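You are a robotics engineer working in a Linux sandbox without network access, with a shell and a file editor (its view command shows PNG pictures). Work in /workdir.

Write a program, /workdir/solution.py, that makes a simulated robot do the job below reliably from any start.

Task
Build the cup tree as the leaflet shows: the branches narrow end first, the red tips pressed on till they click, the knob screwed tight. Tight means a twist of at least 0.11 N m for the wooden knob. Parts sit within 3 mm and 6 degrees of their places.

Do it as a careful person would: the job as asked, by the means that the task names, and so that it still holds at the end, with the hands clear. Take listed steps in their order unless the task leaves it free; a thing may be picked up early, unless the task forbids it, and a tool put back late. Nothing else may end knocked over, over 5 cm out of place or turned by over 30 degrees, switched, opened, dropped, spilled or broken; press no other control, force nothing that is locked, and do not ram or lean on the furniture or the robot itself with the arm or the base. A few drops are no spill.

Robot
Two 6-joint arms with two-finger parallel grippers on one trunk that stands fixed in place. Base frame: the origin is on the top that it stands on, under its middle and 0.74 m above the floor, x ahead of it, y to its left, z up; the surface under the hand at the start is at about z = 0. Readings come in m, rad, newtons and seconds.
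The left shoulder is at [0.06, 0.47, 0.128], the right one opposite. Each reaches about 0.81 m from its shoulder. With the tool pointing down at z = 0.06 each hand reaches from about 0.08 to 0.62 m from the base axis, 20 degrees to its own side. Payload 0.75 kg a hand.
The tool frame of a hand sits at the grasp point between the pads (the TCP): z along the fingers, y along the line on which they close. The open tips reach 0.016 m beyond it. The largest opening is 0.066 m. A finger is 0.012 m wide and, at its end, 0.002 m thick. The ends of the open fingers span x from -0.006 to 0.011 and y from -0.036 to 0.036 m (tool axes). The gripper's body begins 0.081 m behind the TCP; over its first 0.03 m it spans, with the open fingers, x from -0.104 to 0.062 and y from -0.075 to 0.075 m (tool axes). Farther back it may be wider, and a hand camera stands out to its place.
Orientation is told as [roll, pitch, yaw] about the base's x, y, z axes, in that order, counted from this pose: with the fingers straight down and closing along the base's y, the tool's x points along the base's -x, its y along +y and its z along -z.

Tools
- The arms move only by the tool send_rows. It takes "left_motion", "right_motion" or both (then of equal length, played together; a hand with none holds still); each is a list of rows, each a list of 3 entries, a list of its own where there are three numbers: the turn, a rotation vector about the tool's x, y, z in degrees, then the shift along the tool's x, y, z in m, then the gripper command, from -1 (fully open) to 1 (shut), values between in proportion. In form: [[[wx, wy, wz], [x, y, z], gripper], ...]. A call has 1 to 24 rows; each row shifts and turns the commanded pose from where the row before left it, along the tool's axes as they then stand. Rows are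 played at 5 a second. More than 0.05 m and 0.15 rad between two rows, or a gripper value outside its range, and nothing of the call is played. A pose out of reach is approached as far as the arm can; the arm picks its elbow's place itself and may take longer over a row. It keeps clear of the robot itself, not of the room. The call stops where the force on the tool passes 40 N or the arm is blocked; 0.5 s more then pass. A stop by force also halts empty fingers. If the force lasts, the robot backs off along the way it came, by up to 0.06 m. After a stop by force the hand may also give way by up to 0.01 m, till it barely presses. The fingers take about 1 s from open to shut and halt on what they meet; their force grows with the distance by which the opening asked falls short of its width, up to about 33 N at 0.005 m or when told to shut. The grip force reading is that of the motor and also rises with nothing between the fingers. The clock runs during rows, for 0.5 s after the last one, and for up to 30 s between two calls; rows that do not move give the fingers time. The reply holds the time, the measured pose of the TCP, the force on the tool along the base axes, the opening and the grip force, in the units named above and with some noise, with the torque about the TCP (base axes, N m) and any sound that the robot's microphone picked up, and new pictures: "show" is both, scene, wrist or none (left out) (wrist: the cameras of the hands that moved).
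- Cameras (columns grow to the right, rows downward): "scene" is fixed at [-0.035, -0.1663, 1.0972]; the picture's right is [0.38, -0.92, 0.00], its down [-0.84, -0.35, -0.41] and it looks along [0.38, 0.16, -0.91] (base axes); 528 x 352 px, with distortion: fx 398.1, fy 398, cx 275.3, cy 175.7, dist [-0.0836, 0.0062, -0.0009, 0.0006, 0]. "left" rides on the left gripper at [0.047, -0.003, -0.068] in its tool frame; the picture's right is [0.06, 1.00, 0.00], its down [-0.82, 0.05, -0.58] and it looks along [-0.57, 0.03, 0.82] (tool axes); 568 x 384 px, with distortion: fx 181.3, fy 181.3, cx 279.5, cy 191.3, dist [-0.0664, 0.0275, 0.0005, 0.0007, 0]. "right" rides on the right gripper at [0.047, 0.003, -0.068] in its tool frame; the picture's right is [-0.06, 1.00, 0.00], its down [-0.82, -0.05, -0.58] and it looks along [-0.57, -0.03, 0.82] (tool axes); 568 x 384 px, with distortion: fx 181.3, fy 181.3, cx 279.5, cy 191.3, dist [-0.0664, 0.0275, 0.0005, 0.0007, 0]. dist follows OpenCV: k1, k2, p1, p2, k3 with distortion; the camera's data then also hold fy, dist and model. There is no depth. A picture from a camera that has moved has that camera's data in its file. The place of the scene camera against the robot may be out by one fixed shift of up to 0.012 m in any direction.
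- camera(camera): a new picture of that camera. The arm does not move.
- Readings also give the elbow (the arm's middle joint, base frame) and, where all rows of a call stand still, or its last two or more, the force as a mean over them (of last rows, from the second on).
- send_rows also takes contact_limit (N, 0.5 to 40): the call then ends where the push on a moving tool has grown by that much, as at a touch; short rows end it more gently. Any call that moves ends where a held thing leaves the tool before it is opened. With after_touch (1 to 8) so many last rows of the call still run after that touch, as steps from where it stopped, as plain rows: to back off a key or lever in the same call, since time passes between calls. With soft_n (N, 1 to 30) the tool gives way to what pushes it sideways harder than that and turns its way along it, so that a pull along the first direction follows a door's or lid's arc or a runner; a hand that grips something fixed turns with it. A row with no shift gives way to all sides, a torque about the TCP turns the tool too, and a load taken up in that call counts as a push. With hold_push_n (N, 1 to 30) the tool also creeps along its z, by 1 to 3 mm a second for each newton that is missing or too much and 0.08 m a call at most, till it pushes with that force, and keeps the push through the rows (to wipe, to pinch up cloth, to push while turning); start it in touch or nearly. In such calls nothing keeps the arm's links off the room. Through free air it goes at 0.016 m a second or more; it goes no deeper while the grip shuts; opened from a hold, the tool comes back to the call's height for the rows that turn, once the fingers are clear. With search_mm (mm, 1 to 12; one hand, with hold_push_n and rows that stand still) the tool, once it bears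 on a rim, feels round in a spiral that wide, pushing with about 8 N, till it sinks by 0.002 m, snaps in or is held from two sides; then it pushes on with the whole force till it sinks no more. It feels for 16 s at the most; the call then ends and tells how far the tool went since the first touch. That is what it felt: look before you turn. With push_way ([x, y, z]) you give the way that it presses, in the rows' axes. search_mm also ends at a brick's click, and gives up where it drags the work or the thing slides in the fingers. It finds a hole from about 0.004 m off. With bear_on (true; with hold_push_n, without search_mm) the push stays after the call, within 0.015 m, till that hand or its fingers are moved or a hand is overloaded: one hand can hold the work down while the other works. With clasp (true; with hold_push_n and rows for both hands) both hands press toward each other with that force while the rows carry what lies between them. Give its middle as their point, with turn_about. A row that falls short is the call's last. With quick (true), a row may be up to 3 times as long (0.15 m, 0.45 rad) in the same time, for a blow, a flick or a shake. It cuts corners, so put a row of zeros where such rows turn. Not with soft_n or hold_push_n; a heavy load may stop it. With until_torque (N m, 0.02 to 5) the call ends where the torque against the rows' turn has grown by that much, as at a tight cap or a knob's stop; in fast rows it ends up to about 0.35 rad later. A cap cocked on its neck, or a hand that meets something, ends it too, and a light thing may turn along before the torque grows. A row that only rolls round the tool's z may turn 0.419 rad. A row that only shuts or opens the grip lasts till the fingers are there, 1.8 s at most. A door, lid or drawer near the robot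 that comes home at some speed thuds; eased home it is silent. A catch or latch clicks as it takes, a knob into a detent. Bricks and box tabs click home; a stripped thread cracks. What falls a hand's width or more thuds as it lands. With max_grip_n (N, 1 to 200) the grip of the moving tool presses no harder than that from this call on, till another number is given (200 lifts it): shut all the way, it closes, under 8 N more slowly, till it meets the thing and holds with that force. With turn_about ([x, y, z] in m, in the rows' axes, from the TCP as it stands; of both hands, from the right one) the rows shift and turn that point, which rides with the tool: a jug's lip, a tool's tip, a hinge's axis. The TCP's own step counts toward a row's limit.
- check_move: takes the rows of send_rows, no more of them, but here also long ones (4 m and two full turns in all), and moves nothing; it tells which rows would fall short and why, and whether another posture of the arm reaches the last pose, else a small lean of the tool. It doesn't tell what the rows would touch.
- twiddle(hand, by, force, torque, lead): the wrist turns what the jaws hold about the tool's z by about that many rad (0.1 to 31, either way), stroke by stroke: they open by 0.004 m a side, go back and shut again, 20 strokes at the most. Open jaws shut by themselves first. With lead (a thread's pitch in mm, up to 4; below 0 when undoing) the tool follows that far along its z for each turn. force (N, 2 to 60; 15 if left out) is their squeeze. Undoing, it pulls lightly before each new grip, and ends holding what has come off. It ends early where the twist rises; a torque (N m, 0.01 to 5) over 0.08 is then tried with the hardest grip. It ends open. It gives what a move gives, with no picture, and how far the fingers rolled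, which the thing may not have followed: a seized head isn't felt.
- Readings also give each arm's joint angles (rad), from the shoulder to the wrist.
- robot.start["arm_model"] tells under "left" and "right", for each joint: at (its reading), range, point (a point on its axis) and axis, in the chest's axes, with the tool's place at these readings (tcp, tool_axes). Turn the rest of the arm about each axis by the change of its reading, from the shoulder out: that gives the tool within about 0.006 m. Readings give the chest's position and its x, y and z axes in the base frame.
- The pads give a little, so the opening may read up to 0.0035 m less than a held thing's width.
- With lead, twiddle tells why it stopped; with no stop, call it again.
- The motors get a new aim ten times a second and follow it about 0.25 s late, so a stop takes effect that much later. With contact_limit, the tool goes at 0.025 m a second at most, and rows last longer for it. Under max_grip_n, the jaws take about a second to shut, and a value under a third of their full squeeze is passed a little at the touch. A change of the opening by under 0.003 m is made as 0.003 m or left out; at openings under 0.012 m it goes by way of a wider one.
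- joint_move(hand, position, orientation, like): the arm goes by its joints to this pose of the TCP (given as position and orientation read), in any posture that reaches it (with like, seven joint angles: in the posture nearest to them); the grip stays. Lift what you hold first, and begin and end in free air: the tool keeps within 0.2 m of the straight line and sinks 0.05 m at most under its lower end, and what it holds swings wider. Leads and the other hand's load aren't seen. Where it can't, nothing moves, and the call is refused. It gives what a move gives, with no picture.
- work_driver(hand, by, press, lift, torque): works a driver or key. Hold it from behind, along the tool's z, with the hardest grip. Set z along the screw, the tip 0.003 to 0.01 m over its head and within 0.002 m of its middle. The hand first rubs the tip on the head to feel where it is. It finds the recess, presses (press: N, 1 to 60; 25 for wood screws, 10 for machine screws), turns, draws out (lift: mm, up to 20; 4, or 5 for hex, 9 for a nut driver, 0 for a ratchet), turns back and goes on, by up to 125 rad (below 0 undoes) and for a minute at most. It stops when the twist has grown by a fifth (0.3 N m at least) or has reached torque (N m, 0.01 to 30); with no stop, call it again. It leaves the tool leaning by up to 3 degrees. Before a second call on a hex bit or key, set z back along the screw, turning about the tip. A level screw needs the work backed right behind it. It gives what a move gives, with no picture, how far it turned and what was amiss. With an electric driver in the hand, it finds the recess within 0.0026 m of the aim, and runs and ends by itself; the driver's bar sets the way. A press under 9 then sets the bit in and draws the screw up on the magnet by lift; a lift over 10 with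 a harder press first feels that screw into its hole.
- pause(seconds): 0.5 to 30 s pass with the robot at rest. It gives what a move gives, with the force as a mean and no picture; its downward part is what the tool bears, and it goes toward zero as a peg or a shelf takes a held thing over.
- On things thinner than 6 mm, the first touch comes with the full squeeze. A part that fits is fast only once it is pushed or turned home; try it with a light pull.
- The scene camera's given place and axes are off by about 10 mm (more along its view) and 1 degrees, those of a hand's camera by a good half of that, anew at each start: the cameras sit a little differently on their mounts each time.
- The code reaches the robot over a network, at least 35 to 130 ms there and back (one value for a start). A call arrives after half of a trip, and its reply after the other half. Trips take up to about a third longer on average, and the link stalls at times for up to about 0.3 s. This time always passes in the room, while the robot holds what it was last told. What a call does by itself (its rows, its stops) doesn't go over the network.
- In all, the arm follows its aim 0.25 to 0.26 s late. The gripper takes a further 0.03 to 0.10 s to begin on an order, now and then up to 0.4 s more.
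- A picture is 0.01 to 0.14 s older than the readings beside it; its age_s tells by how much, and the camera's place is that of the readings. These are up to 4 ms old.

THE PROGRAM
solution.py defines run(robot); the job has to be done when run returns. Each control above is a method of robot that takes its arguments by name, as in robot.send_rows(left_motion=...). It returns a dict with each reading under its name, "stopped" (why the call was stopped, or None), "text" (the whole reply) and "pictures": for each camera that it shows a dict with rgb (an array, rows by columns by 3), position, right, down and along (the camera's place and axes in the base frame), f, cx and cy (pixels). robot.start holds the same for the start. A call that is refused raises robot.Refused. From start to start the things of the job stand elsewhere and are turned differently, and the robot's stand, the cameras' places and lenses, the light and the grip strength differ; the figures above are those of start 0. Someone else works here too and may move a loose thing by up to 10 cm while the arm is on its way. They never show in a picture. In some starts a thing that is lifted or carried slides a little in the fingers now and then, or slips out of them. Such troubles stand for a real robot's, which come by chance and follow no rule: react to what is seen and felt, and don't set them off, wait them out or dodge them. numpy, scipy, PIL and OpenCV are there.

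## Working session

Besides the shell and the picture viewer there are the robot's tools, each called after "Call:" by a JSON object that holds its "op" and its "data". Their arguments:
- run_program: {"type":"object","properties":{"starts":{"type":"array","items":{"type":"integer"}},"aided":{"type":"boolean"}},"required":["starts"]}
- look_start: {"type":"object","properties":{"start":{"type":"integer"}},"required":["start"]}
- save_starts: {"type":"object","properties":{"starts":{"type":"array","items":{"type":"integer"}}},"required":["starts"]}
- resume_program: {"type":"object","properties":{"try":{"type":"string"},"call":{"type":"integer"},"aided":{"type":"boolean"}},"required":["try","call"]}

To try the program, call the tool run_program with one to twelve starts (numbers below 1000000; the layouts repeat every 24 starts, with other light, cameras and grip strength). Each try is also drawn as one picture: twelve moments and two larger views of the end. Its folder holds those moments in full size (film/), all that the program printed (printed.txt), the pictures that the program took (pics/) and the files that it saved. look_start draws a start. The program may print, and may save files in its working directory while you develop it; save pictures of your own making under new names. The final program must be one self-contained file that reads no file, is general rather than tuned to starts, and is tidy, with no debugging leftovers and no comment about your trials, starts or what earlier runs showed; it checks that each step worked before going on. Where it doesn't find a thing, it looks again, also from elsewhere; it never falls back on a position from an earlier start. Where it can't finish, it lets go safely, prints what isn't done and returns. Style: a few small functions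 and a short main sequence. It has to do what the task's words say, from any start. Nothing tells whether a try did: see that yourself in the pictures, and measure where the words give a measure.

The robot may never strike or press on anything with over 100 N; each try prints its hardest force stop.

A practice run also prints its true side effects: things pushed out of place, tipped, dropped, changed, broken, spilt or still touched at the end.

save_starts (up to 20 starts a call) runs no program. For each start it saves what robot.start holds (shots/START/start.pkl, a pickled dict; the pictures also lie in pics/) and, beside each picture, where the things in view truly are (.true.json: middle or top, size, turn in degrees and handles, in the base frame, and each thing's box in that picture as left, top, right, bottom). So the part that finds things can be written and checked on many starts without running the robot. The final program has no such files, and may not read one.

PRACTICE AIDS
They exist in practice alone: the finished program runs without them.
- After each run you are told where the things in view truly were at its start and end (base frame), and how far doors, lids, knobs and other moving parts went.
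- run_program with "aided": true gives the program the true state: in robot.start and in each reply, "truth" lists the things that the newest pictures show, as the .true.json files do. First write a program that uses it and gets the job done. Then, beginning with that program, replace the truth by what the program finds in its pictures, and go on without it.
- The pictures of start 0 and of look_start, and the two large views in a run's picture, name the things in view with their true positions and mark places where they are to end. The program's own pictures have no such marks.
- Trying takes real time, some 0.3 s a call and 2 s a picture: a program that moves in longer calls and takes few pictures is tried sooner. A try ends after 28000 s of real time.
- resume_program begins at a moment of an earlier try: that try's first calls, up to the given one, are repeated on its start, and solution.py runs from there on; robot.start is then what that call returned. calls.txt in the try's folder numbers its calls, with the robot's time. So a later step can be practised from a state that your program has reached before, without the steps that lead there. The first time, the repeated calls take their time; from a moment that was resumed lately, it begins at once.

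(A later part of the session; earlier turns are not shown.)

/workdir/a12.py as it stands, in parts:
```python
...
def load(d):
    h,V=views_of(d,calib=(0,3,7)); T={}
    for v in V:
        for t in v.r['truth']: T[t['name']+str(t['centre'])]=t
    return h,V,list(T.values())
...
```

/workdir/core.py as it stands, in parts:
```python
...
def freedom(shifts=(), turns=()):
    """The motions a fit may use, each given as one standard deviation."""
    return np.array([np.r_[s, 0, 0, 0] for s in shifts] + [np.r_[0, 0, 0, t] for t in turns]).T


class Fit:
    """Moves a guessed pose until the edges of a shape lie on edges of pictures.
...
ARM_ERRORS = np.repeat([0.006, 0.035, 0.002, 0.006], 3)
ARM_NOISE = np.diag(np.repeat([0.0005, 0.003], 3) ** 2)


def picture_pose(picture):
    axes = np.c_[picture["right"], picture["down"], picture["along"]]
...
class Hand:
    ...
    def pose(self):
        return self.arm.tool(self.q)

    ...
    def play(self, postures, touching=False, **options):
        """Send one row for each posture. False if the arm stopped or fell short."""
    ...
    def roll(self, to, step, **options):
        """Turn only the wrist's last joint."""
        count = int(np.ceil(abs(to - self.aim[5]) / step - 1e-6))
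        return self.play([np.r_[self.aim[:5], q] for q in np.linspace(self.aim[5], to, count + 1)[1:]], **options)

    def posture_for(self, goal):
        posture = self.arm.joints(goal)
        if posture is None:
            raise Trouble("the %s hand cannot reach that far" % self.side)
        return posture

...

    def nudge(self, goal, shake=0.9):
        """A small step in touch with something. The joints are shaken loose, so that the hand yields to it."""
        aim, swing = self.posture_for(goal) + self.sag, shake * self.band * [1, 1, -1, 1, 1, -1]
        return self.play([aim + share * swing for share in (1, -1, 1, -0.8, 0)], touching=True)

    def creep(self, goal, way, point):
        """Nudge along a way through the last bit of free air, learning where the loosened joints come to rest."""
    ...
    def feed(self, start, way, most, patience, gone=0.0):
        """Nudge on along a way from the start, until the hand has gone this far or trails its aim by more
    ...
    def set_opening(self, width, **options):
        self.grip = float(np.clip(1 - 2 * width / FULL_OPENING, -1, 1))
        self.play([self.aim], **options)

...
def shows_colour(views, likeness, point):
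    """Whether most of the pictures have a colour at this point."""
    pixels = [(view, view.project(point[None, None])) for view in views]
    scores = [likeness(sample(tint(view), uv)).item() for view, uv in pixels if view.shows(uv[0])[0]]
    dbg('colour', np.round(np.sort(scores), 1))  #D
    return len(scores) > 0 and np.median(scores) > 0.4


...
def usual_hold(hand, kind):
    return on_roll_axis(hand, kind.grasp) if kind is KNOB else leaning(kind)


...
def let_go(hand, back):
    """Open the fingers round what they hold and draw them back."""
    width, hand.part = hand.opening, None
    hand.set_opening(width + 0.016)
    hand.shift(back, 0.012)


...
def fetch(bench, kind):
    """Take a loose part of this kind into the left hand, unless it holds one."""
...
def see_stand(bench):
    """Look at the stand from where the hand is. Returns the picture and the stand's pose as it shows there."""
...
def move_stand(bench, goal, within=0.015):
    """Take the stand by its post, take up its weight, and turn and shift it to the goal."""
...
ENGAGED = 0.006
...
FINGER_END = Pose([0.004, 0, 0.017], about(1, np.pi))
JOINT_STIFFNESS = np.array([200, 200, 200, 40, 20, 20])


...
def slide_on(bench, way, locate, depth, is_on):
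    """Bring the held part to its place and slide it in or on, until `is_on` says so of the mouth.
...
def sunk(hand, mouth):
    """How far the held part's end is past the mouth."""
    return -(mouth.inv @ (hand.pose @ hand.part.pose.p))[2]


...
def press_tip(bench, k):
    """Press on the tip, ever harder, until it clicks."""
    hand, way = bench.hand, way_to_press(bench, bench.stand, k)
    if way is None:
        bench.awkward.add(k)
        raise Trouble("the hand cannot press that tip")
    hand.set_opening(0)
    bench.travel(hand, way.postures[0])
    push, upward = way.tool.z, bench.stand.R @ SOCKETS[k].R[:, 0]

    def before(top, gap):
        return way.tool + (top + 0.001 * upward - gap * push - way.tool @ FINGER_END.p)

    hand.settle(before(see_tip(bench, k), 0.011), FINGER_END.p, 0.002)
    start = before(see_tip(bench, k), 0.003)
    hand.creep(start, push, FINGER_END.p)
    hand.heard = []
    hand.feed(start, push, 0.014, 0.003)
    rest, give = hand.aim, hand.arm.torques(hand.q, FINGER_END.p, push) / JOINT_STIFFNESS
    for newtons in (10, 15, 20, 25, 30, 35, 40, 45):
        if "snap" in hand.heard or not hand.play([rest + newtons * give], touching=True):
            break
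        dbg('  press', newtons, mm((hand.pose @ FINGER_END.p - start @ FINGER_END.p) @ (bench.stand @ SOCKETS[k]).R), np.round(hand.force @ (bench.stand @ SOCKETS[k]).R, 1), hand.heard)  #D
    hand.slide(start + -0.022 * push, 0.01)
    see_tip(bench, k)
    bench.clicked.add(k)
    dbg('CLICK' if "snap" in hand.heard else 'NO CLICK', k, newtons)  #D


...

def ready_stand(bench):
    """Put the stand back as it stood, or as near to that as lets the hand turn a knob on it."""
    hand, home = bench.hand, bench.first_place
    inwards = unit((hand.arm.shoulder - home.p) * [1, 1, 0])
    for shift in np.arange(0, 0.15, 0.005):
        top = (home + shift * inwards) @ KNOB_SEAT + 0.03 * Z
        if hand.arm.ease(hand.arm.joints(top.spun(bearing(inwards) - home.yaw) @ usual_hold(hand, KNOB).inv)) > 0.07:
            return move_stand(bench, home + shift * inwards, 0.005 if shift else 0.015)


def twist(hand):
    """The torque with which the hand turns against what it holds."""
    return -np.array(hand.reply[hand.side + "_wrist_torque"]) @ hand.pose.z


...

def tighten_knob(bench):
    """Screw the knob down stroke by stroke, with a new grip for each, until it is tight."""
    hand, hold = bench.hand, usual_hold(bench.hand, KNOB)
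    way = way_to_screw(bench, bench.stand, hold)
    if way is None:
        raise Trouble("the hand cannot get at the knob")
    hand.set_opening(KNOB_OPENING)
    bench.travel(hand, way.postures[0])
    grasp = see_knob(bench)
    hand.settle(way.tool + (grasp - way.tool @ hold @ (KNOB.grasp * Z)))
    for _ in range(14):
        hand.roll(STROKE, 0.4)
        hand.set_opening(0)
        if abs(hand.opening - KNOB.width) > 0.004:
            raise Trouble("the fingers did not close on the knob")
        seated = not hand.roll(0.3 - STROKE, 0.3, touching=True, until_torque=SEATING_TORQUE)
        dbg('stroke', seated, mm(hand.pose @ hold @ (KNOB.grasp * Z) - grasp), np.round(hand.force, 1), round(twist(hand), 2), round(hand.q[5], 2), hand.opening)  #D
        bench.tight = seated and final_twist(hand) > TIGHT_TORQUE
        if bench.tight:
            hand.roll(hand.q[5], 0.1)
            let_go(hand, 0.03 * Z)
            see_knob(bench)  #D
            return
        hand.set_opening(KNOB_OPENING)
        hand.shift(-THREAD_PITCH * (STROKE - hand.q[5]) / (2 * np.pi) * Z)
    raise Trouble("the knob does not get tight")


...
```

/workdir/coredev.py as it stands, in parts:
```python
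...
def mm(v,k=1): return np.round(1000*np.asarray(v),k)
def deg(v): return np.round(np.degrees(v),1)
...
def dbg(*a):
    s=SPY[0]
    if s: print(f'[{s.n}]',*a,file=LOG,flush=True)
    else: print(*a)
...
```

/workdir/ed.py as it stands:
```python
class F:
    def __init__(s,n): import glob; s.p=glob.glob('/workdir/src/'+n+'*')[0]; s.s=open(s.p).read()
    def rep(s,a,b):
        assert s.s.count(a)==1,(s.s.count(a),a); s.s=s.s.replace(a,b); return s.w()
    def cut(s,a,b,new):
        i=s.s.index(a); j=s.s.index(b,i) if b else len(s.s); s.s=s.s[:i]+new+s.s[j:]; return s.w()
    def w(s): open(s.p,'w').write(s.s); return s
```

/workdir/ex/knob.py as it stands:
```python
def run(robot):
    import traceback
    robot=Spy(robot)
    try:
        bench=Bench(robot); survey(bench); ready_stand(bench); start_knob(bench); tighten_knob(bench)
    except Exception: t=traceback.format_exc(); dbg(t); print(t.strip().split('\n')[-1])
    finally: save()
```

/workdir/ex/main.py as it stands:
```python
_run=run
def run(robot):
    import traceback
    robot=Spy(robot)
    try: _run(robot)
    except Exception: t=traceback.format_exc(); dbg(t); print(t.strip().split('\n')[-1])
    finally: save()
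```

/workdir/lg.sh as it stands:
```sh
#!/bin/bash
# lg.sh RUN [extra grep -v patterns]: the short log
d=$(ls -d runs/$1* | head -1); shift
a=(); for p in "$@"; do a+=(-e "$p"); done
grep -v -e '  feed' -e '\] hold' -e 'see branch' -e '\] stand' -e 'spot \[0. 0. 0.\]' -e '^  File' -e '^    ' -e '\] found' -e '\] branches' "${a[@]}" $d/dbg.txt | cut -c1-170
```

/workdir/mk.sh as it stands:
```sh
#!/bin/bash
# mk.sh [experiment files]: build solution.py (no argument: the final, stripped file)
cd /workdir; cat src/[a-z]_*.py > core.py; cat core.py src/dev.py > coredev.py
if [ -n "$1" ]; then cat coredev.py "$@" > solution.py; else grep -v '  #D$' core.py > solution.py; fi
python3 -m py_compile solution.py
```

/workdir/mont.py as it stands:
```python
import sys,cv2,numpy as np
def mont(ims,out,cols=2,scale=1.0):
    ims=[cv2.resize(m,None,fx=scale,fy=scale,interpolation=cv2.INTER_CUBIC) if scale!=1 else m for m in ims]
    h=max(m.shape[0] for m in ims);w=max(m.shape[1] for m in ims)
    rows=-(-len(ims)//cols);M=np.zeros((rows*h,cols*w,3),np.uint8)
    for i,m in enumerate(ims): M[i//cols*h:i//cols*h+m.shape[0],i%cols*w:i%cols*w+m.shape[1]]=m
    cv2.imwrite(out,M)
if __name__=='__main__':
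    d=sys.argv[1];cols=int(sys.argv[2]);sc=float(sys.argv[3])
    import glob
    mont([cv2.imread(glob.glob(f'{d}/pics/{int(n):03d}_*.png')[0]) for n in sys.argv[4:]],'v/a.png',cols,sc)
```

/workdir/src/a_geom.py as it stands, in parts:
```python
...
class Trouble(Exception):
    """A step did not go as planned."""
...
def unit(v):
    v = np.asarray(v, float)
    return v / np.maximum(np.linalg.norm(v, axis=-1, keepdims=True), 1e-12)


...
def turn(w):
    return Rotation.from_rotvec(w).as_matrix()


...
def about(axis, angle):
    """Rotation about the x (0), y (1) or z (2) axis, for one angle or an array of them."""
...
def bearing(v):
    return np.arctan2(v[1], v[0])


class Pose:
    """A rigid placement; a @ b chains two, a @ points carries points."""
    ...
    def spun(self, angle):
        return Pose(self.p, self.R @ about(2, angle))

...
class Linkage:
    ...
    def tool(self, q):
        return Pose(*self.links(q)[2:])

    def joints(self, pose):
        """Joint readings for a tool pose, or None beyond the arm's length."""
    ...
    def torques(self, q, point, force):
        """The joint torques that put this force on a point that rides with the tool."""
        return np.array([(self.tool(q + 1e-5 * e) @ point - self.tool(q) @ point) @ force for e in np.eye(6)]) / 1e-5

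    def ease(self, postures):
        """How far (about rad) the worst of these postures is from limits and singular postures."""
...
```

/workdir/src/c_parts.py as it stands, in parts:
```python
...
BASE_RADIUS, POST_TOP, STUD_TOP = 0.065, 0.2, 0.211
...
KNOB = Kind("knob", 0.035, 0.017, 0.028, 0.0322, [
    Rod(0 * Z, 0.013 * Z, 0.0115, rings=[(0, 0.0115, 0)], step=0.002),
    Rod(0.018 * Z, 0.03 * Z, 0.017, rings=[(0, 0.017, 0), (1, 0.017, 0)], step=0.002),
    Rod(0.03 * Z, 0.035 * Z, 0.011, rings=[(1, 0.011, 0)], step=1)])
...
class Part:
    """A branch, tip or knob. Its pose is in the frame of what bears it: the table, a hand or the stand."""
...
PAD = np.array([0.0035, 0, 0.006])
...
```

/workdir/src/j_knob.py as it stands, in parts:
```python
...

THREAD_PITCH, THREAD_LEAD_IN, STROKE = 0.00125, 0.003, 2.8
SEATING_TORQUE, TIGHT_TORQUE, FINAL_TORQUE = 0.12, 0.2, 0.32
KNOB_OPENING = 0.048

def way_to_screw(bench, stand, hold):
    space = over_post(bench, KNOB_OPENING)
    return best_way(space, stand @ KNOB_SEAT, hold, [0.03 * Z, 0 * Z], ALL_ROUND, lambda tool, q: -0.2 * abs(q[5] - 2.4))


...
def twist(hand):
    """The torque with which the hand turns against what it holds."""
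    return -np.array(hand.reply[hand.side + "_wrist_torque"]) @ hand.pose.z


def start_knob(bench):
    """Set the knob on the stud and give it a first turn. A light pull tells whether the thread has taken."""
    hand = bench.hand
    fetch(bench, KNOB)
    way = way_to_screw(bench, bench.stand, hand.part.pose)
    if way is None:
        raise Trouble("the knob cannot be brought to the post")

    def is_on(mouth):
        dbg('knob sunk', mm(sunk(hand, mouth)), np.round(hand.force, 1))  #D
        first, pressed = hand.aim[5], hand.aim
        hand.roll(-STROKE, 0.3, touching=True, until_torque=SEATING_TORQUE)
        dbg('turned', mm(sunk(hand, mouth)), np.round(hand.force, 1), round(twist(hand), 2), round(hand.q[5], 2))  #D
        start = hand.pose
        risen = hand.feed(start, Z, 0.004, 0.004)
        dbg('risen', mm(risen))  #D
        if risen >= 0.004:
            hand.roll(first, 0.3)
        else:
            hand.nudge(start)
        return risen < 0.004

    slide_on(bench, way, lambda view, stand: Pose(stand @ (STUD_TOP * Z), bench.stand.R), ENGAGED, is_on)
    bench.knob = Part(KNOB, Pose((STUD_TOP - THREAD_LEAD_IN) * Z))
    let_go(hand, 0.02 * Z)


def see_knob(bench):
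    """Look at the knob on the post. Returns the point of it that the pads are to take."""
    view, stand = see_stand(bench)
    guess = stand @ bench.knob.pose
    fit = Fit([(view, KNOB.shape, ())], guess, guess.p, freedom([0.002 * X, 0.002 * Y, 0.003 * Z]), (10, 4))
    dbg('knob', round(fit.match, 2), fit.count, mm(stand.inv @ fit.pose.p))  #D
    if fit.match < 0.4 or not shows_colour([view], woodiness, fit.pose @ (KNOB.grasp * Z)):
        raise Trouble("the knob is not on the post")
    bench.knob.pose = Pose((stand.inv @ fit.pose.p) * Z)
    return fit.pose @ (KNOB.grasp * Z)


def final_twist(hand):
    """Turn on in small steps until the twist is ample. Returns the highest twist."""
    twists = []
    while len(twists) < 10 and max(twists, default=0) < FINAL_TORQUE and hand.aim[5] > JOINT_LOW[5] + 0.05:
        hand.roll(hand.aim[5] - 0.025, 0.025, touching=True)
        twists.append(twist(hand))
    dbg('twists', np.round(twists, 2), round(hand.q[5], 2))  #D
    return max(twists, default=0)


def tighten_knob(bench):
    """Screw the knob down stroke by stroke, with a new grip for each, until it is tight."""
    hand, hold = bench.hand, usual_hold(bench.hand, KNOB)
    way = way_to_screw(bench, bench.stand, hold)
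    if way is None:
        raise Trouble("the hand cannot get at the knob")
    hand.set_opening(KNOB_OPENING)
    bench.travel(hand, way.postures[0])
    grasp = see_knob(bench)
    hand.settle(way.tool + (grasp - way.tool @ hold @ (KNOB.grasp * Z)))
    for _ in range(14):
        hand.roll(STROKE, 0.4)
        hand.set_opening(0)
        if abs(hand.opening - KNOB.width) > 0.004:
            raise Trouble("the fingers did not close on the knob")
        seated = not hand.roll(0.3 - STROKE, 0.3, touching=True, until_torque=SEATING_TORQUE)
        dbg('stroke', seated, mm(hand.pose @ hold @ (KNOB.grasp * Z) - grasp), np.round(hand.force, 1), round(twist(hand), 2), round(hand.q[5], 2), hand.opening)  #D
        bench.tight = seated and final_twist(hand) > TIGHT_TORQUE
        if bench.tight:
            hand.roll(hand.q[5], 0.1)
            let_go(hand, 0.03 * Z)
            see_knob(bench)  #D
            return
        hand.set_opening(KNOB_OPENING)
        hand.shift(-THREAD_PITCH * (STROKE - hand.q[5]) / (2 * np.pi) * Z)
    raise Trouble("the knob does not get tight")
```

```bash
cd /workdir && ls runs | tail -8; ls runs/030_start3; cat runs/030_start3/dbg.txt | tail -40 | cut -c1-200; cat sh.py an.py b2.py
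```

```text
027_start0
027_start4
028_start4
028_start7
029_start0
029_start4
030_start0
030_start3
calls.txt
dbg.txt
film
film.png
log.pkl
moves.pkl
pics
printed.txt
seen.pkl
shots.pkl
solution.py
[104]   feed 6.0 6.1 [ 0.1  0.4 -6.1] [ 6.6 -6.  -5.7]
[105]   feed 8.0 6.0 [ 0.3  0.3 -6. ] [ 3.7 -2.5 -2.1]
[106]   feed 10.0 6.4 [-0.1 -0.4 -6.5] [ 2.5 -3.4 -6.8]
[106] peck [ 0.2 -0.4 -4. ]
[106] knob sunk 4.0 [ 3.  -3.2  6.7]
[107] turned 4.8 [ 2.7 -5.7  4.9] 0.01 -2.79
[108]   feed 2.0 -0.3 [-0.  -0.7 -0.3] [-3.9 -0.8  5.7]
[109]   feed 4.0 0.0 [-0.1 -1.6  0. ] [-0.7 -0.2  9. ]
[110]   feed 6.0 -0.2 [-0.6 -3.2 -0.2] [-0.9 -0.8  9.8]
[110] risen -0.2
[117] stand 0.64 354 [0.3 4.9 0. ] [ 0.1  0.2 -2.2]
[117] knob 0.56 115 [  0.8  -0.2 204.4]
[117] colour [1.]
[126] stroke False [-4.2  0.2 -0.1] [ 1.1 -5.4  1.9] -0.0 -2.5 0.0321
[131] stroke False [-4.9  1.5 -0.1] [ 0.3 -2.9 -0.4] -0.01 -2.49 0.0324
[136] stroke False [-0.6  3.9 -1.3] [ 1.3 -1.9  0.3] 0.02 -2.49 0.0324
[141] stroke False [-0.5  4.5 -2. ] [ 0.2  0.4 -0.6] 0.05 -2.49 0.0324
[146] stroke False [-0.6  4.8 -2.1] [-0.5  0.2  0.9] 0.07 -2.5 0.0321
[151] stroke False [ 0.9  5.  -2.3] [ 1.4 -0.7  0.3] 0.02 -2.49 0.0321
[156]    NOTE send_rows ['stopped in row 14 (left hand): the torque grew by the amount asked; the commanded pose is now the measured one']
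[156] stroke True [-0.4  5.2 -3.5] [ 0.8 -1.2 -0.6] -0.02 -0.79 0.0321
[161] twists [0.15 0.25 0.23 0.24 0.33] -0.86
[165] stand 0.4 415 [3.1 6.9 0.1] [1.3 0.6 1. ]
[165] Traceback (most recent call last):
  File "solution.py", line 1815, in run
    bench=Bench(robot); survey(bench); ready_stand(bench); start_knob(bench); tighten_knob(bench)
                                                                              ~~~~~~~~~~~~^^^^^^^
  File "solution.py", line 1680, in tighten_knob
    see_knob(bench)  #D
    ~~~~~~~~^^^^^^^
  File "solution.py", line 1639, in see_knob
    view, stand = see_stand(bench)
                  ~~~~~~~~~^^^^^^^
  File "solution.py", line 1796, in see_stand
    try: return old(bench,*a,**k)
                ~~~^^^^^^^^^^^^^^
  File "solution.py", line 1326, in see_stand
    raise Trouble("the stand is not where it was")
<run_path>.Trouble: the stand is not where it was

import pickle,sys,cv2,numpy as np
from mont import mont
def load(d):
    import glob
    return pickle.load(open(glob.glob(f'runs/{d}*/shots.pkl')[0],'rb'))
if __name__=='__main__':
    S=load(sys.argv[1]);cols=int(sys.argv[2]);sc=float(sys.argv[3]);x,y,w,h=map(int,sys.argv[4].split(','))
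    idx=[int(a) for a in sys.argv[5:]] or range(len(S))
    ims=[]
    for i in idx:
        tag,cam,r=S[i];m=np.ascontiguousarray(r['pictures'][cam]['rgb'][y:y+h,x:x+w,::-1])
        m=cv2.resize(m,None,fx=sc,fy=sc,interpolation=cv2.INTER_CUBIC)
        cv2.putText(m,f'{i} {tag}',(2,12),0,0.45,(0,255,255),1);ims.append(m)
    mont(ims,'v/a.png',cols)
from coredev import *
import glob
from mont import mont
class R_:
    def __init__(s,r): s.start=r
def views_of(d,side='left',calib=(0,1,2)):
    S=[s for s in pickle.load(open(d+'/shots.pkl','rb')) if s[1]==side]
    h=Hand(R_(S[0][2]),side)
    def mk(r):
        h.read(r); h.robot.camera=lambda camera:r; v=h.look(); v.r=r; return v
    h.calibrate_camera([mk(S[i][2]) for i in calib])
    V=[mk(s[2]) for s in S]
    for v,s in zip(V,S): v.tag=s[0]
    return h,V
def true_stand(r):
    t=truth(r,'stand')[0]; return Pose(t['centre'][:2]+[0],about(2,np.radians(t['yaw'])))
from an import *
def seen_of(d):
    S=pickle.load(open(d+'/shots.pkl','rb')); E=pickle.load(open(d+'/seen.pkl','rb')); out=[]
    for e in E:
        r=S[e['i']][2]; h=Hand(R_(S[0][2]),'left'); h.camera=Pose(*e['camera']); h.arm.offsets=e['offsets']; h.arm.bias=Pose(*e['bias'])
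        h.read(r); h.robot.camera=lambda camera:r; v=h.look(); v.r=r; v.e=e; v.h=h
        v.hold=e['part'] and Pose(*e['part'][1:]); v.stand=Pose(*e['stand']); out.append(v)
    return out
if __name__=='__main__':
  res=collections.defaultdict(list)
  for d in sorted(glob.glob('runs/025*')):
    for v in seen_of(d):
        k=v.e['k']; ts=true_stand(v.r)
        b=[t for t in truth(v.r,'steel branch') if t['centre'][2]>0.09]
        if not b: continue
        tc=(ts@SOCKETS[k]).inv@np.array(b[0]['centre'])
        ec=v.tool@v.hold@(0.045*Z); bl=placed(BRANCH.shape,v.tool@v.hold)
        o=[]
        def ev(name,p): e=(p@SOCKETS[k]).inv@ec-tc; res[name].append(e); o.append(f'{name} {mm(e)}')
        ev('arm',v.stand)
        for name,sz,st in (('z1.5',.0015,.008),('z.3',.0003,.008),('z0t0',.00005,.001)):
            f=Fit([(v,STAND,bl)],v.stand,v.stand@STAND_MIDDLE,freedom([0.003*X,0.003*Y,sz*Z],[st*X,st*Y,0.02*Z])); ev(name,f.pose)
        print(d[-2:],k,*o,'dz',mm(ec[2]-b[0]['centre'][2]))
  for n,e in res.items(): print(n,mm(np.mean(e,0)),mm(np.std(e,0)))
```

```bash
cd /workdir && cat runs/030_start3/calls.txt | tail -50 | cut -c1-200; ls runs/030_start3/film
```

```text
116 170.0 s send_rows
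117 170.1 s camera
118 171.2 s send_rows
119 172.0 s send_rows
120 172.8 s send_rows
121 173.6 s send_rows
122 174.4 s send_rows
123 175.2 s send_rows
124 176.0 s send_rows
125 177.2 s send_rows
126 181.3 s send_rows
127 182.8 s send_rows
128 183.5 s send_rows
129 187.0 s send_rows
130 188.2 s send_rows
131 192.4 s send_rows
132 193.4 s send_rows
133 194.2 s send_rows
134 197.6 s send_rows
135 198.6 s send_rows
136 203.2 s send_rows
137 204.2 s send_rows
138 205.0 s send_rows
139 208.4 s send_rows
140 209.4 s send_rows
141 214.1 s send_rows
142 215.9 s send_rows
143 216.7 s send_rows
144 220.1 s send_rows
145 221.3 s send_rows
146 226.3 s send_rows
147 227.3 s send_rows
148 228.1 s send_rows
149 231.5 s send_rows
150 232.7 s send_rows
151 238.5 s send_rows
152 239.5 s send_rows
153 240.3 s send_rows
154 243.7 s send_rows
155 244.7 s send_rows
156 249.3 s send_rows
157 250.2 s send_rows
158 250.9 s send_rows
159 251.7 s send_rows
160 252.5 s send_rows
161 253.3 s send_rows
162 254.1 s send_rows
163 255.1 s send_rows
164 256.3 s send_rows
165 256.4 s camera
00_0s.png
01_21s.png
02_44s.png
03_62s.png
04_79s.png
05_97s.png
06_110s.png
07_132s.png
08_160s.png
09_192s.png
10_226s.png
11_256s.png
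```

```bash
cd /workdir && python3 -c "
from mont import mont
import cv2
ims=[cv2.imread('runs/030_start3/film/'+n) for n in ('08_160s.png','09_192s.png','10_226s.png','11_256s.png')]
print(ims[0].shape)
mont(ims,'v/a.png',2)
"; python3 - <<'E'
import pickle,numpy as np
np.set_printoptions(suppress=True,linewidth=200,precision=3)
M=pickle.load(open('/workdir/runs/030_start3/moves.pkl','rb'))
for m in M[-58:]:
    print(round(m[1],1),np.round(1000*(m[2]-m[3])).astype(int),round(m[3][5],2),np.round(m[4],2),m[5])
E
```

```text
(400, 640, 3)
145.4 [ -2 -12   2   4  -1  -1] 2.46 [ 1.9  -4.1   2.   -0.04  0.08  0.02] True
147.0 [ 0 -9  3  4 -1  1] 2.46 [ 3.   -3.2   6.7   0.    0.19 -0.02] True
151.2 [  0 -11   3   4  -1 -11] -2.79 [ 2.7  -5.7   4.9  -0.17  0.12  0.01] True
152.7 [  0 -16  -7   3   3   5] -2.79 [-2.4   3.2  -5.7  -0.32 -0.01 -0.01] True
154.3 [  0 -15 -14   3   5   3] -2.79 [-0.4   0.7  -9.   -0.11 -0.02  0.03] True
155.9 [  0 -16 -20   5   3   3] -2.79 [-0.2   1.3  -9.8   0.08  0.33  0.  ] True
157.5 [  1 -17   4   7  -9   3] -2.79 [ 1.8  -3.2   3.4   0.35  0.25  0.01] True
158.9 [  1 -17   4   9  -9   3] -2.79 [ 1.   -0.2   0.2   0.    0.11 -0.03] True
159.9 [  1  -4 -18   9  10   3] -2.79 [-3.1   5.1  -6.1  -0.23 -0.17 -0.03] True
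160.8 [  1  -4 -16   9   9   3] -2.79 [-2.4   5.6  -5.4  -0.29 -0.15 -0.03] True
170.0 [-3 -2  6 11 -7  9] 2.45 [ 0.7  -0.6   3.7   0.31  0.04  0.  ] True
171.2 [ -1 -28  10   9  -5   6] 2.45 [  7.3  -11.9    4.2    0.21   0.04   0.  ] True
172.0 [  5 -21   0   2   6   6] 2.45 [  6.2  -11.8    3.8    0.07   0.15   0.03] True
172.8 [  1   3 -10   2   2   2] 2.45 [-5.5   9.5  -5.1  -0.24 -0.01 -0.02] True
173.6 [-5 -2 -5  6 -7 -3] 2.45 [-5.    9.2  -4.3   0.08  0.14  0.  ] True
174.4 [ -4 -28   9  10  -5  -6] 2.45 [ 4.5  -6.6   1.6   0.04 -0.04  0.02] True
175.2 [  3 -31  14   7  -2   4] 2.44 [  5.2  -11.4    2.4   -0.22  -0.22   0.01] True
176.0 [  3 -26  11   7  -2   9] 2.79 [  5.6  -11.6    3.5    0.13  -0.06   0.  ] True
177.2 [ -2 -26   9   7  -4   7] 2.79 [ 2.8  -5.5   0.2  -0.28 -0.09 -0.04] True
181.3 [ -8 -21  -1   3   2  -1] -2.5 [ 1.1  -5.4   1.9   0.03 -0.23  0.  ] True
182.8 [ -9 -21  -1   5   2  -2] -2.5 [-1.6   1.3  -1.8  -0.1  -0.18  0.03] True
183.5 [ -4 -21   3   3  -4   1] -2.5 [-0.1  -0.5  -3.1  -0.18  0.03  0.01] True
187.0 [  1 -19   6   7  -4  11] 2.79 [ 0.3   0.5  -2.8  -0.01 -0.02 -0.02] True
188.2 [ -6 -19   6   5  -4   2] 2.8 [-1.1   1.2   0.4  -0.12 -0.07  0.06] True
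192.4 [ -8 -18  -1   3  -4  -9] -2.49 [ 0.3  -2.9  -0.4   0.24  0.27 -0.01] True
193.4 [ -2 -18   3   5  -4  -2] -2.5 [-0.6   2.4  -3.2  -0.16  0.    0.03] True
194.2 [ -2 -17   7   5  -7  -2] -2.5 [ 1.7  -2.2   2.3   0.22  0.21  0.02] True
197.6 [  1 -17   1   7   0   9] 2.79 [ 2.6  -5.7   2.7   0.23 -0.01  0.01] True
198.6 [ -8 -17   1   5   0   4] 2.8 [-0.7  -2.4   0.2  -0.06 -0.07  0.03] True
203.2 [  1 -17  -4   9   0  -6] -2.49 [ 1.3  -1.9   0.3   0.32  0.07  0.02] True
204.2 [  1 -17  -2   9   0  -4] -2.5 [-2.    3.3  -5.5  -0.26 -0.06 -0.01] True
205.0 [  1 -17   2   9  -4  -2] -2.5 [ 2.6  -3.4   2.7   0.16  0.13  0.02] True
208.4 [  1 -17   2   7  -1   7] 2.79 [ 4.8  -8.7   4.6   0.23  0.   -0.03] True
209.4 [  1 -15   0   7   1   6] 2.79 [ 5.7  -8.1   2.2   0.25  0.29  0.02] True
214.1 [  3 -15  -5   7  -1  -8] -2.49 [ 0.2   0.4  -0.6   0.2  -0.1   0.05] True
215.9 [  1 -15  -5  10  -1  -4] -2.5 [ 1.2  -1.9   0.3  -0.04  0.11 -0.04] True
216.7 [  1 -15  -1   7  -5  -1] -2.5 [-0.6   0.2  -2.9   0.06 -0.07  0.03] True
220.1 [ -1 -13  -1   7   1   6] 2.79 [ 3.5  -6.9   3.2   0.33  0.03 -0.01] True
221.3 [ -1 -13  -3   7   4   4] 2.8 [ 6.7  -9.5   6.8   0.22  0.26  0.  ] True
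226.3 [  3 -13  -4   7  -3  -2] -2.5 [-0.5   0.2   0.9   0.36  0.05  0.07] True
227.3 [  3 -13  -4   7   2   1] -2.5 [ 2.   -2.7   0.6   0.26  0.16  0.03] True
228.1 [  3 -14   0   7   5   1] -2.5 [ 5.2  -8.9   3.8   0.26  0.14  0.02] True
231.5 [  1 -14  -2   7   3   7] 2.79 [-1.5   1.2  -3.4  -0.21 -0.08  0.02] True
232.7 [ -2 -14   0   7   1   4] 2.8 [-3.7   5.3  -2.7  -0.27 -0.46  0.  ] True
238.5 [  5 -13  -2  10  -1  -6] -2.49 [ 1.4  -0.7   0.3   0.25 -0.06  0.02] True
239.5 [  1 -13  -2   7   1  -4] -2.5 [ 0.5  -1.5   0.9   0.07 -0.09  0.02] True
240.3 [  1 -13   2   7  -3  -2] -2.5 [ 1.8  -4.8   2.4   0.31  0.08  0.02] True
243.7 [  1 -11  -2   7   2  11] 2.79 [ 2.3  -2.4  -0.8  -0.17 -0.16 -0.02] True
244.7 [  5 -11  -3   9   6   4] 2.8 [ 5.9  -9.6   6.5   0.27  0.21 -0.01] True
249.3 [0 0 0 0 0 0] -0.79 [ 0.8  -1.2  -0.6   0.01 -0.12 -0.02] False
250.2 [ -2   0   0   2  -1 -25] -0.79 [-1.7   1.5   0.5  -0.33  0.04  0.15] True
250.9 [ -2   0   0   2  -1 -45] -0.8 [-0.2   0.2   0.8  -0.28  0.05  0.25] True
251.7 [ -2   0   0   2  -1 -42] -0.82 [-1.2   1.4   0.7  -0.37 -0.05  0.23] True
252.5 [ -2   0   0   2  -1 -43] -0.85 [ 0.7   0.1   0.3  -0.34  0.03  0.24] True
253.3 [ -2   0   0   2  -1 -54] -0.86 [-1.2   2.1  -0.1  -0.29  0.01  0.33] True
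254.1 [-2 -1  0  4 -1 -2] -0.86 [ 0.8  -1.    1.4   0.03  0.16 -0.08] True
255.1 [-2  0  0  5 -1 -9] -0.85 [ 0.6  -0.2   1.1  -0.03  0.1   0.02] True
256.3 [ -4   2  -3   4   3 -11] -0.85 [-5.9   9.   -5.2  -0.2  -0.21  0.06] True
```

View /workdir/v/a.png

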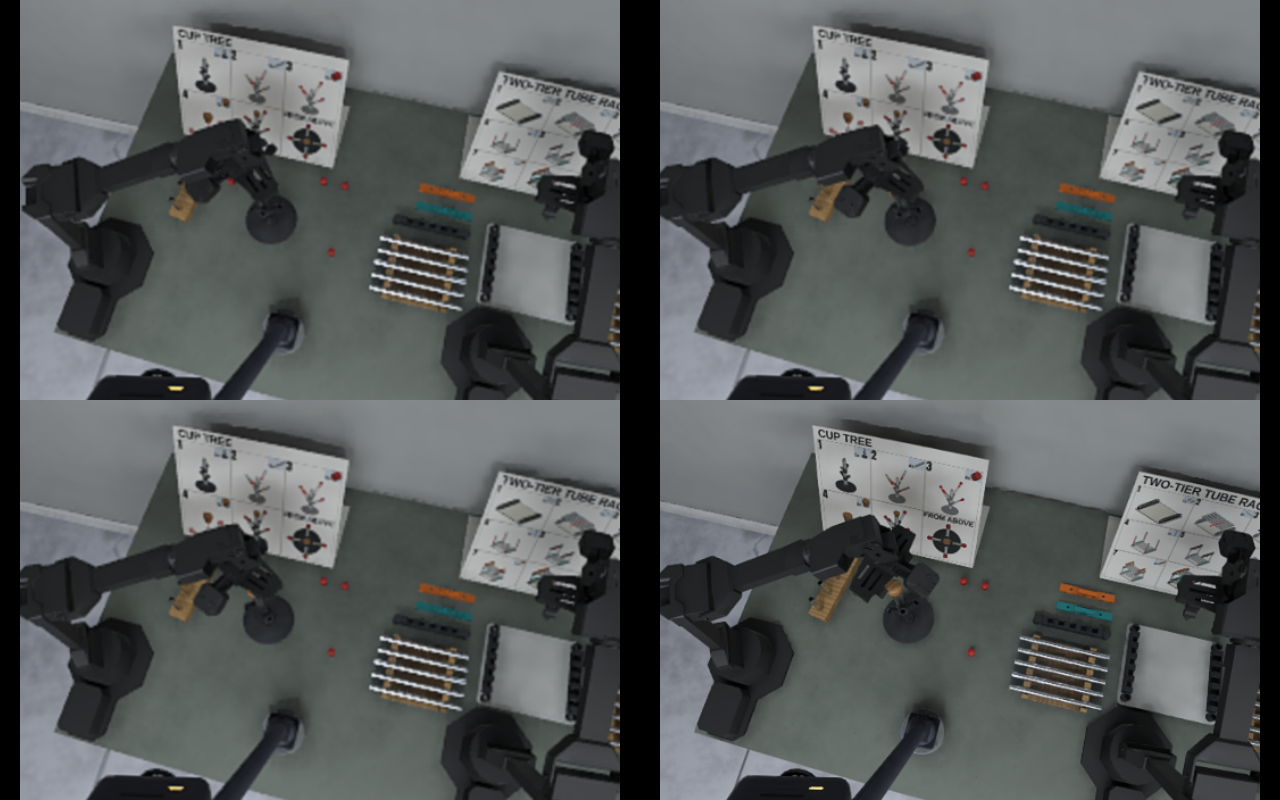

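```bash
cd /workdir && python3 - <<'E'
from ed import F
F('e_').rep('''    def nudge(self, goal, shake=0.9):
        """A small step in touch with something. The joints are shaken loose, so that the hand yields to it."""
        aim, swing = self.posture_for(goal) + self.sag, shake * self.band * [1, 1, -1, 1, 1, -1]
        return self.play([aim + share * swing for share in (1, -1, 1, -0.8, 0)], touching=True)
''','''    def loosely(self, postures, **options):
        """Play these postures with the joints shaken loose, so that the hand yields to what it touches."""
        shares = np.r_[(-1.0) ** np.arange(len(postures) - 2), -0.8 * (-1) ** (len(postures) - 3), 0]
        return self.play(postures + self.sag + np.outer(shares, self.band * SHAKE), touching=True, **options)

    def nudge(self, goal):
        """A small step in touch with something."""
        return self.loosely(np.tile(self.posture_for(goal), (5, 1)))

    def give(self, point, force):
        """How far the aim has to lead the posture for this force at a point that rides with the tool."""
        return self.arm.torques(self.q, point, force) / JOINT_STIFFNESS
''').rep('''ARM_NOISE = np.diag(np.repeat([0.0005, 0.003], 3) ** 2)
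''','''ARM_NOISE = np.diag(np.repeat([0.0005, 0.003], 3) ** 2)
JOINT_STIFFNESS = np.array([200, 200, 200, 40, 20, 20])
SHAKE = 0.9 * np.array([1, 1, -1, 1, 1, -1])
''')
F('i_').rep('''JOINT_STIFFNESS = np.array([200, 200, 200, 40, 20, 20])
''','').rep("hand.arm.torques(hand.q, FINGER_END.p, push) / JOINT_STIFFNESS","hand.give(FINGER_END.p, push)")
f=F('j_')
f.rep('''THREAD_PITCH, THREAD_LEAD_IN, STROKE = 0.00125, 0.003, 2.8
SEATING_TORQUE, TIGHT_TORQUE, FINAL_TORQUE = 0.12, 0.2, 0.32
''','''THREAD_PITCH, THREAD_LEAD_IN, STROKE_START, STROKE_END = 0.00125, 0.003, 2.8, -2.5
SEATING_TORQUE, TIGHT_TORQUE, FINAL_TORQUE, BEARING_FORCE = 0.12, 0.2, 0.32, 6
''')
f.cut('def start_knob','def see_knob','''def stroke(hand, rest):
    """Turn the gripped knob as far as the wrist goes, bearing down so that the stand stays put.
    True if the knob has come to its seat."""
    posture = hand.posture_for(rest) + hand.give(PAD, -BEARING_FORCE * Z)
    for angles in np.array_split(np.linspace(hand.q[5], STROKE_END, 41)[1:], 2):
        going = hand.loosely([np.r_[posture[:5], angle] for angle in angles], until_torque=SEATING_TORQUE)
        dbg('stroke', going, mm(hand.pose.p - rest.p), np.round(hand.force, 1), round(twist(hand), 2), round(hand.q[5], 2), hand.opening)  #D
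        if not going or twist(hand) > SEATING_TORQUE:
            return True
    return False


def start_knob(bench):
    """Set the knob on the stud and give it a first turn. A light pull tells whether the thread has taken."""
    hand = bench.hand
    fetch(bench, KNOB)
    way = way_to_screw(bench, bench.stand, hand.part.pose)
    if way is None:
        raise Trouble("the knob cannot be brought to the post")

    def is_on(mouth):
        dbg('knob sunk', mm(sunk(hand, mouth)), np.round(hand.force, 1))  #D
        first = hand.aim[5]
        stroke(hand, hand.pose)
        turned = hand.pose
        fast = hand.feed(turned, Z, 0.004, 0.003) < 0.003
        dbg('fast', fast, mm(sunk(hand, mouth)))  #D
        if fast:
            hand.nudge(turned)
        else:
            hand.roll(first, 0.3)
        return fast

    slide_on(bench, way, lambda view, stand: Pose(stand @ (STUD_TOP * Z), bench.stand.R), ENGAGED, is_on)
    bench.knob = Part(KNOB, Pose((STUD_TOP - THREAD_LEAD_IN - THREAD_PITCH) * Z))
    let_go(hand, 0.02 * Z)


''')
f.cut('    grasp = see_knob(bench)\n',None,'''    hand.roll(STROKE_START, 0.4)
    facing = hand.pose.yaw - way.tool.yaw
    for strokes in range(14):
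        if strokes % 3 == 0:
            rest = Pose(see_knob(bench), bench.stand.R).spun(way.spin + facing) @ hold.inv
            hand.creep(rest, -Z, PAD)
        hand.set_opening(0)
        if abs(hand.opening - KNOB.width) > 0.004:
            raise Trouble("the fingers did not close on the knob")
        bench.tight = stroke(hand, rest) and final_twist(hand) > TIGHT_TORQUE
        if bench.tight:
            hand.roll(hand.q[5], 0.1, touching=True)
            let_go(hand, 0.03 * Z)
            see_knob(bench)  #D
            return
        sink = min(THREAD_PITCH * (STROKE_START - hand.q[5]) / (2 * np.pi), bench.knob.pose.p[2] - POST_TOP)
        bench.knob.pose, rest = bench.knob.pose + -sink * Z, rest + -sink * Z
        hand.nudge(hand.pose)
        hand.set_opening(KNOB_OPENING)
        hand.roll(STROKE_START, 0.4)
        hand.nudge(rest)
    raise Trouble("the knob does not get tight")
''')
f.cut('def see_knob','def final_twist','''def see_knob(bench):
    """Look at the knob on the post. Returns the middle of its foot."""
    view, stand = see_stand(bench)
    guess = stand @ bench.knob.pose
    fit = Fit([(view, KNOB.shape, ())], guess, guess.p, freedom([0.002 * X, 0.002 * Y, 0.001 * Z]), (10, 4))
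    dbg('knob', round(fit.match, 2), fit.count, mm(stand.inv @ fit.pose.p), mm(bench.stand.p), deg(bench.stand.yaw))  #D
    if fit.match < 0.4 or not shows_colour([view], woodiness, fit.pose @ (KNOB.grasp * Z)):
        raise Trouble("the knob is not on the post")
    return fit.pose.p


''')
E
sed -n 1,200p src/j_knob.py | grep -n "facing\|STROKE" ; ./mk.sh ex/knob.py
```

```text
5:THREAD_PITCH, THREAD_LEAD_IN, STROKE_START, STROKE_END = 0.00125, 0.003, 2.8, -2.5
34:    for angles in np.array_split(np.linspace(hand.q[5], STROKE_END, 41)[1:], 2):
97:    hand.roll(STROKE_START, 0.4)
98:    facing = hand.pose.yaw - way.tool.yaw
101:            rest = Pose(see_knob(bench), bench.stand.R).spun(way.spin + facing) @ hold.inv
112:        sink = min(THREAD_PITCH * (STROKE_START - hand.q[5]) / (2 * np.pi), bench.knob.pose.p[2] - POST_TOP)
116:        hand.roll(STROKE_START, 0.4)
```

Call:
{"op": "run_program", "data": {"starts": [3,13], "aided": true}}

```text
start 3: the program ran to its end; ended at 338 s after 200 calls; force stops 0; side effects: none; picture: runs/031_start3/film.png
truly, at the start (base frame, m): cup tree stand middle [0.257, 0.101, 0.106], turned 111.0 degrees; steel branch middle [0.224, 0.333, 0.051], turned -99.0 degrees; steel branch middle [0.27, 0.326, 0.051], turned -99.0 degrees; steel branch middle [0.315, 0.319, 0.051], turned -99.0 degrees; steel branch middle [0.361, 0.311, 0.051], turned -99.0 degrees; red tip cap middle [0.21, -0.062, 0.01], turned 137.0 degrees; red tip cap middle [0.332, 0.235, 0.01], turned 142.0 degrees; red tip cap middle [0.387, -0.054, 0.01], turned 108.0 degrees; red tip cap middle [0.387, 0.002, 0.01], turned 37.0 degrees; wooden knob middle [0.338, -0.152, 0.018], turned 10.0 degrees; white rack base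 middle [0.275, -0.55, 0.02], turned -90.0 degrees; long bright tube middle [0.272, -0.28, 0.022], turned -90.0 degrees; black side rail middle [0.33, -0.29, 0.017], turned 0.0 degrees; long bright tube middle [0.241, -0.28, 0.022], turned -90.0 degrees; teal locking strip middle [0.382, -0.315, 0.007], turned 0.0 degrees; wooden branch holder middle [0.293, 0.322, 0.012], turned -9.0 degrees
truly, at the end (base frame, m): cup tree stand middle [0.259, 0.106, 0.106], turned 99.0 degrees; steel branch middle [0.224, 0.333, 0.051], turned -99.0 degrees; steel branch middle [0.27, 0.326, 0.051], turned -99.0 degrees; steel branch middle [0.315, 0.319, 0.051], turned -99.0 degrees; red tip cap middle [0.21, -0.062, 0.01], turned 137.0 degrees; red tip cap middle [0.332, 0.235, 0.01], turned 142.0 degrees; red tip cap middle [0.387, -0.054, 0.01], turned 108.0 degrees; red tip cap middle [0.387, 0.002, 0.01], turned 37.0 degrees; wooden knob middle [0.259, 0.106, 0.218], turned 150.0 degrees; white rack base middle [0.275, -0.55, 0.02], turned -90.0 degrees; leaflet middle [0.528, 0.198, 0.133], turned -91.0 degrees; wooden branch holder middle [0.293, 0.322, 0.012], turned -9.0 degrees; long bright tube middle [0.272, -0.28, 0.022], turned -90.0 degrees; black side rail middle [0.33, -0.29, 0.017], turned 0.0 degrees; long bright tube middle [0.241, -0.28, 0.022], turned -90.0 degrees; teal locking strip middle [0.382, -0.315, 0.007], turned 0.0 degrees

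start 13: the program ran to its end; ended at 49 s after 35 calls; force stops 0; side effects: mt knob is still touched; picture: runs/031_start13/film.png
truly, at the start (base frame, m): cup tree stand middle [0.222, -0.022, 0.106], turned 159.0 degrees; steel branch middle [0.139, 0.199, 0.051], turned -96.0 degrees; steel branch middle [0.185, 0.195, 0.051], turned -96.0 degrees; steel branch middle [0.23, 0.191, 0.051], turned -96.0 degrees; steel branch middle [0.276, 0.186, 0.051], turned -96.0 degrees; red tip cap middle [0.224, 0.098, 0.01], turned 6.0 degrees; red tip cap middle [0.398, -0.147, 0.01], turned -80.0 degrees; red tip cap middle [0.449, 0.007, 0.01], turned 152.0 degrees; red tip cap middle [0.381, 0.046, 0.01], turned 90.0 degrees; wooden knob middle [0.396, 0.144, 0.018], turned -72.0 degrees; leaflet middle [0.561, 0.249, 0.133], turned -90.0 degrees; wooden branch holder middle [0.208, 0.193, 0.012], turned -6.0 degrees; long bright tube middle [0.272, -0.28, 0.022], turned -90.0 degrees; black side rail middle [0.33, -0.29, 0.017], turned 0.0 degrees; long bright tube middle [0.241, -0.28, 0.022], turned -90.0 degrees; long bright tube middle [0.21, -0.28, 0.022], turned -90.0 degrees
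truly, at the end (base frame, m): cup tree stand middle [0.222, -0.022, 0.106], turned 159.0 degrees; steel branch middle [0.139, 0.199, 0.051], turned -96.0 degrees; steel branch middle [0.185, 0.195, 0.051], turned -96.0 degrees; steel branch middle [0.23, 0.191, 0.051], turned -96.0 degrees; steel branch middle [0.276, 0.186, 0.051], turned -96.0 degrees; red tip cap middle [0.224, 0.098, 0.01], turned 6.0 degrees; red tip cap middle [0.398, -0.147, 0.01], turned -80.0 degrees; red tip cap middle [0.449, 0.007, 0.01], turned 152.0 degrees; red tip cap middle [0.381, 0.046, 0.01], turned 90.0 degrees; wooden knob middle [0.391, 0.148, 0.072], turned -71.0 degrees; leaflet middle [0.561, 0.249, 0.133], turned -90.0 degrees; wooden branch holder middle [0.208, 0.193, 0.012], turned -6.0 degrees; white rack base middle [0.275, -0.55, 0.02], turned -90.0 degrees; long bright tube middle [0.272, -0.28, 0.022], turned -90.0 degrees; black side rail middle [0.33, -0.29, 0.017], turned 0.0 degrees; long bright tube middle [0.241, -0.28, 0.022], turned -90.0 degrees
<run_path>.Trouble: the knob cannot be brought to the post
```

```bash
cd /workdir && ./lg.sh 031_start3 | tail -42; ./lg.sh 031_start13 | tail
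```

```text
[23] calibrated 10 [ 0.  2. -4. -9. -2. 27.] [259.2 101.9   0. ] 110.5
[23] bring right 20.0
[42] calibrated 9 [  0.   2.  -0. -76. -14.  36.] [274.1  92.6   0. ] 110.4
[42] helper 0.2 [  46.8 -461.3  128. ]
[46] see knob 0.56 121 [-6.4 -1.2 -0. ]
[49] see knob 0.58 125 [ 0.  -1.1  0.9]
[54] grip 0.0321 spin 40.0 3.04
[79] see knob 0.58 110 [ 3.7 -6.5 -1.5]
[81] see knob 0.58 110 [-0.1 -0.5 -1.3]
[83] grip 0.0321 spin 290.0 2.97
[98] crept [ 0.2 -0.7  0.6]
[103] peck [ 0.9 -0.7 -4.5]
[103] knob sunk 4.5 [ 1.4 -2.6  7.5]
[104] stroke True [-0.  -2.7 -0.7] [ 3.5 -8.4  8.6] 0.06 -0.01 0.0321
[105] stroke True [-2.8  0.1 -1.3] [-2.2  2.6  4. ] 0.03 -2.49 0.0321
[107] fast True 5.8
[115] knob 0.53 113 [  0.6  -0.3 205.2] [258.6 103.5   0. ] 110.8
[115] colour [1.]
[122] stroke True [ 0.9 -3.2 -0.8] [ 3.8 -7.4  7.7] 0.06 0.15 0.0321
[123] stroke True [-3.8  0.2 -1.3] [0.4 0.3 5.8] -0.0 -2.49 0.0321
[129]    NOTE send_rows ['stopped in row 14 (left hand): the torque grew by the amount asked; the commanded pose is now the measured one']
[129] stroke False [-0.4 -1.9 -0.6] [ 0.9 -1.3  2.3] -0.02 1.09 0.0324
[139] twists [0.05 0.05 0.06 0.06 0.04 0.05 0.09 0.06 0.02 0.06] 0.86
[145] stroke True [-1.7 -1.9 -2.2] [-1.  -0.6  8.3] 0.03 0.15 0.0321
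[146] stroke True [-2.  -0.6 -2.8] [ 3.4 -6.4 10.1] 0.03 -2.48 0.0321
[151] knob 0.57 117 [  0.7  -0.4 202.7] [256.7 104.    0. ] 108.9
[151] colour [1.]
[158] stroke True [ 0.7 -3.  -0.1] [ 1.  -1.9  7.1] 0.02 0.13 0.0324
[159] stroke True [-1.8 -1.  -1. ] [ 2.6 -5.1 12.7] 0.05 -2.5 0.0324
[165] stroke True [ 1.  -3.5 -1.1] [ 1.4 -4.5  4.5] 0.07 0.14 0.0324
[166] stroke True [-1.6 -0.5 -1.6] [ 1.4 -5.7 10.2] 0.07 -2.49 0.0324
[172] stroke True [ 0.6 -2.3 -2.2] [ 4.  -6.4 11.7] 0.07 0.13 0.0321
[173] stroke True [ 0.1 -0.7 -2.5] [-0.2  0.8  0.7] 0.05 -2.49 0.0321
[178] knob 0.55 117 [  0.6  -0.5 199.8] [257.3 104.3   0. ] 109.0
[178] colour [0.9]
[188] stroke True [ 0.4 -3.2 -1.6] [ 1.1 -3.1  1. ] 0.08 0.14 0.0324
[189]    NOTE send_rows ['stopped in row 16 (left hand): the torque grew by the amount asked; the commanded pose is now the measured one']
[189] stroke False [-1.5 -0.9 -1.7] [ 0.4 -0.9  2.2] -0.13 -1.8 0.0324
[196] twists [0.08 0.21 0.2  0.17 0.28 0.22 0.33] -1.92
[200] knob 0.59 110 [  0.1   1.  200. ] [263.  107.2   0. ] 104.5
[200] colour [1.]
[23] calibrated 11 [ -0.  -3.   5. -48. -40.  16.] [236.2 -17.5   0. ] 159.7
[28] see knob 0.57 110 [ 0.5 -2.5 -1.2]
[30] see knob 0.57 111 [ 0.7 -0.7 -0.3]
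[32] grip 0.0322 spin 320.0 3.05
[35] Traceback (most recent call last):
<run_path>.Trouble: the knob cannot be brought to the post
```

```bash
cd /workdir && python3 - <<'E'
from ed import F
f=F('j_')
f.cut('def ready_stand','def twist','''def ready_stand(bench):
    """Put the stand back as it stood, or as near to that as lets the hand turn a knob on it."""
    hand, home = bench.hand, bench.first_place
    outwards = unit((home.p - hand.arm.shoulder) * [1, 1, 0])
    tool = Pose(home.p + (POST_TOP + 0.03) * Z, about(2, bearing(outwards))) @ usual_hold(hand, KNOB).inv
    shift = next(s for s in np.arange(0, 1, 0.005) if hand.arm.ease(hand.arm.joints(tool + -s * outwards)) > 0.1)
    move_stand(bench, home + -shift * outwards, 0.005 if shift else 0.015)


''')
f.cut('def stroke','def start_knob','''def bear_and_turn(hand, rest, angles, **options):
    """Roll the wrist through these angles, bearing down on the knob so that the stand stays put."""
    posture = hand.posture_for(rest) + hand.give(PAD, -BEARING_FORCE * Z)
    return hand.loosely([np.r_[posture[:5], angle] for angle in angles], **options)


def stroke(hand, rest):
    """Turn the gripped knob as far as the wrist goes. True if it seems to have come to its seat."""
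    for angles in np.array_split(np.linspace(hand.q[5], STROKE_END, 41)[1:], 2):
        going = bear_and_turn(hand, rest, angles, until_torque=SEATING_TORQUE)
        dbg('stroke', going, mm(hand.pose.p - rest.p), np.round(hand.force, 1), round(twist(hand), 2), round(hand.q[5], 2), hand.opening)  #D
        if not going or twist(hand) > SEATING_TORQUE:
            return True
    return False


''')
f.cut('def final_twist','def tighten_knob','''def final_twist(hand, rest):
    """Turn on in small steps until the twist is ample. Returns the twist that was held for two steps."""
    twists = [0.0]
    for angle in hand.q[5] - 0.025 * np.arange(1, 13):
        bear_and_turn(hand, rest, [angle] * 3)
        twists.append(twist(hand))
        if min(twists[-2:]) > FINAL_TORQUE:
            break
    dbg('twists', np.round(twists, 2), round(hand.q[5], 2))  #D
    return np.minimum(twists[1:], twists[:-1]).max()


''')
f.rep('final_twist(hand) >','final_twist(hand, rest) >').rep('0.12, 0.2, 0.32, 6','0.12, 0.2, 0.28, 6')
f.rep('''            hand.roll(hand.q[5], 0.1, touching=True)
            let_go(hand, 0.03 * Z)
            see_knob(bench)  #D
            return
''','''            see_knob(bench)  #D
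''') if False else None
f.cut('        if bench.tight:\n',None,'''        hand.nudge(hand.pose)
        if bench.tight:
            return let_go(hand, 0.03 * Z)
        sink = min(THREAD_PITCH * (STROKE_START - hand.q[5]) / (2 * np.pi), bench.knob.pose.p[2] - POST_TOP)
        bench.knob.pose, rest = bench.knob.pose + -sink * Z, rest + -sink * Z
        hand.set_opening(KNOB_OPENING)
        hand.roll(STROKE_START, 0.4)
        hand.nudge(rest)
    raise Trouble("the knob does not get tight")
''')
E
./mk.sh ex/main.py
```

```text
(no output)
```

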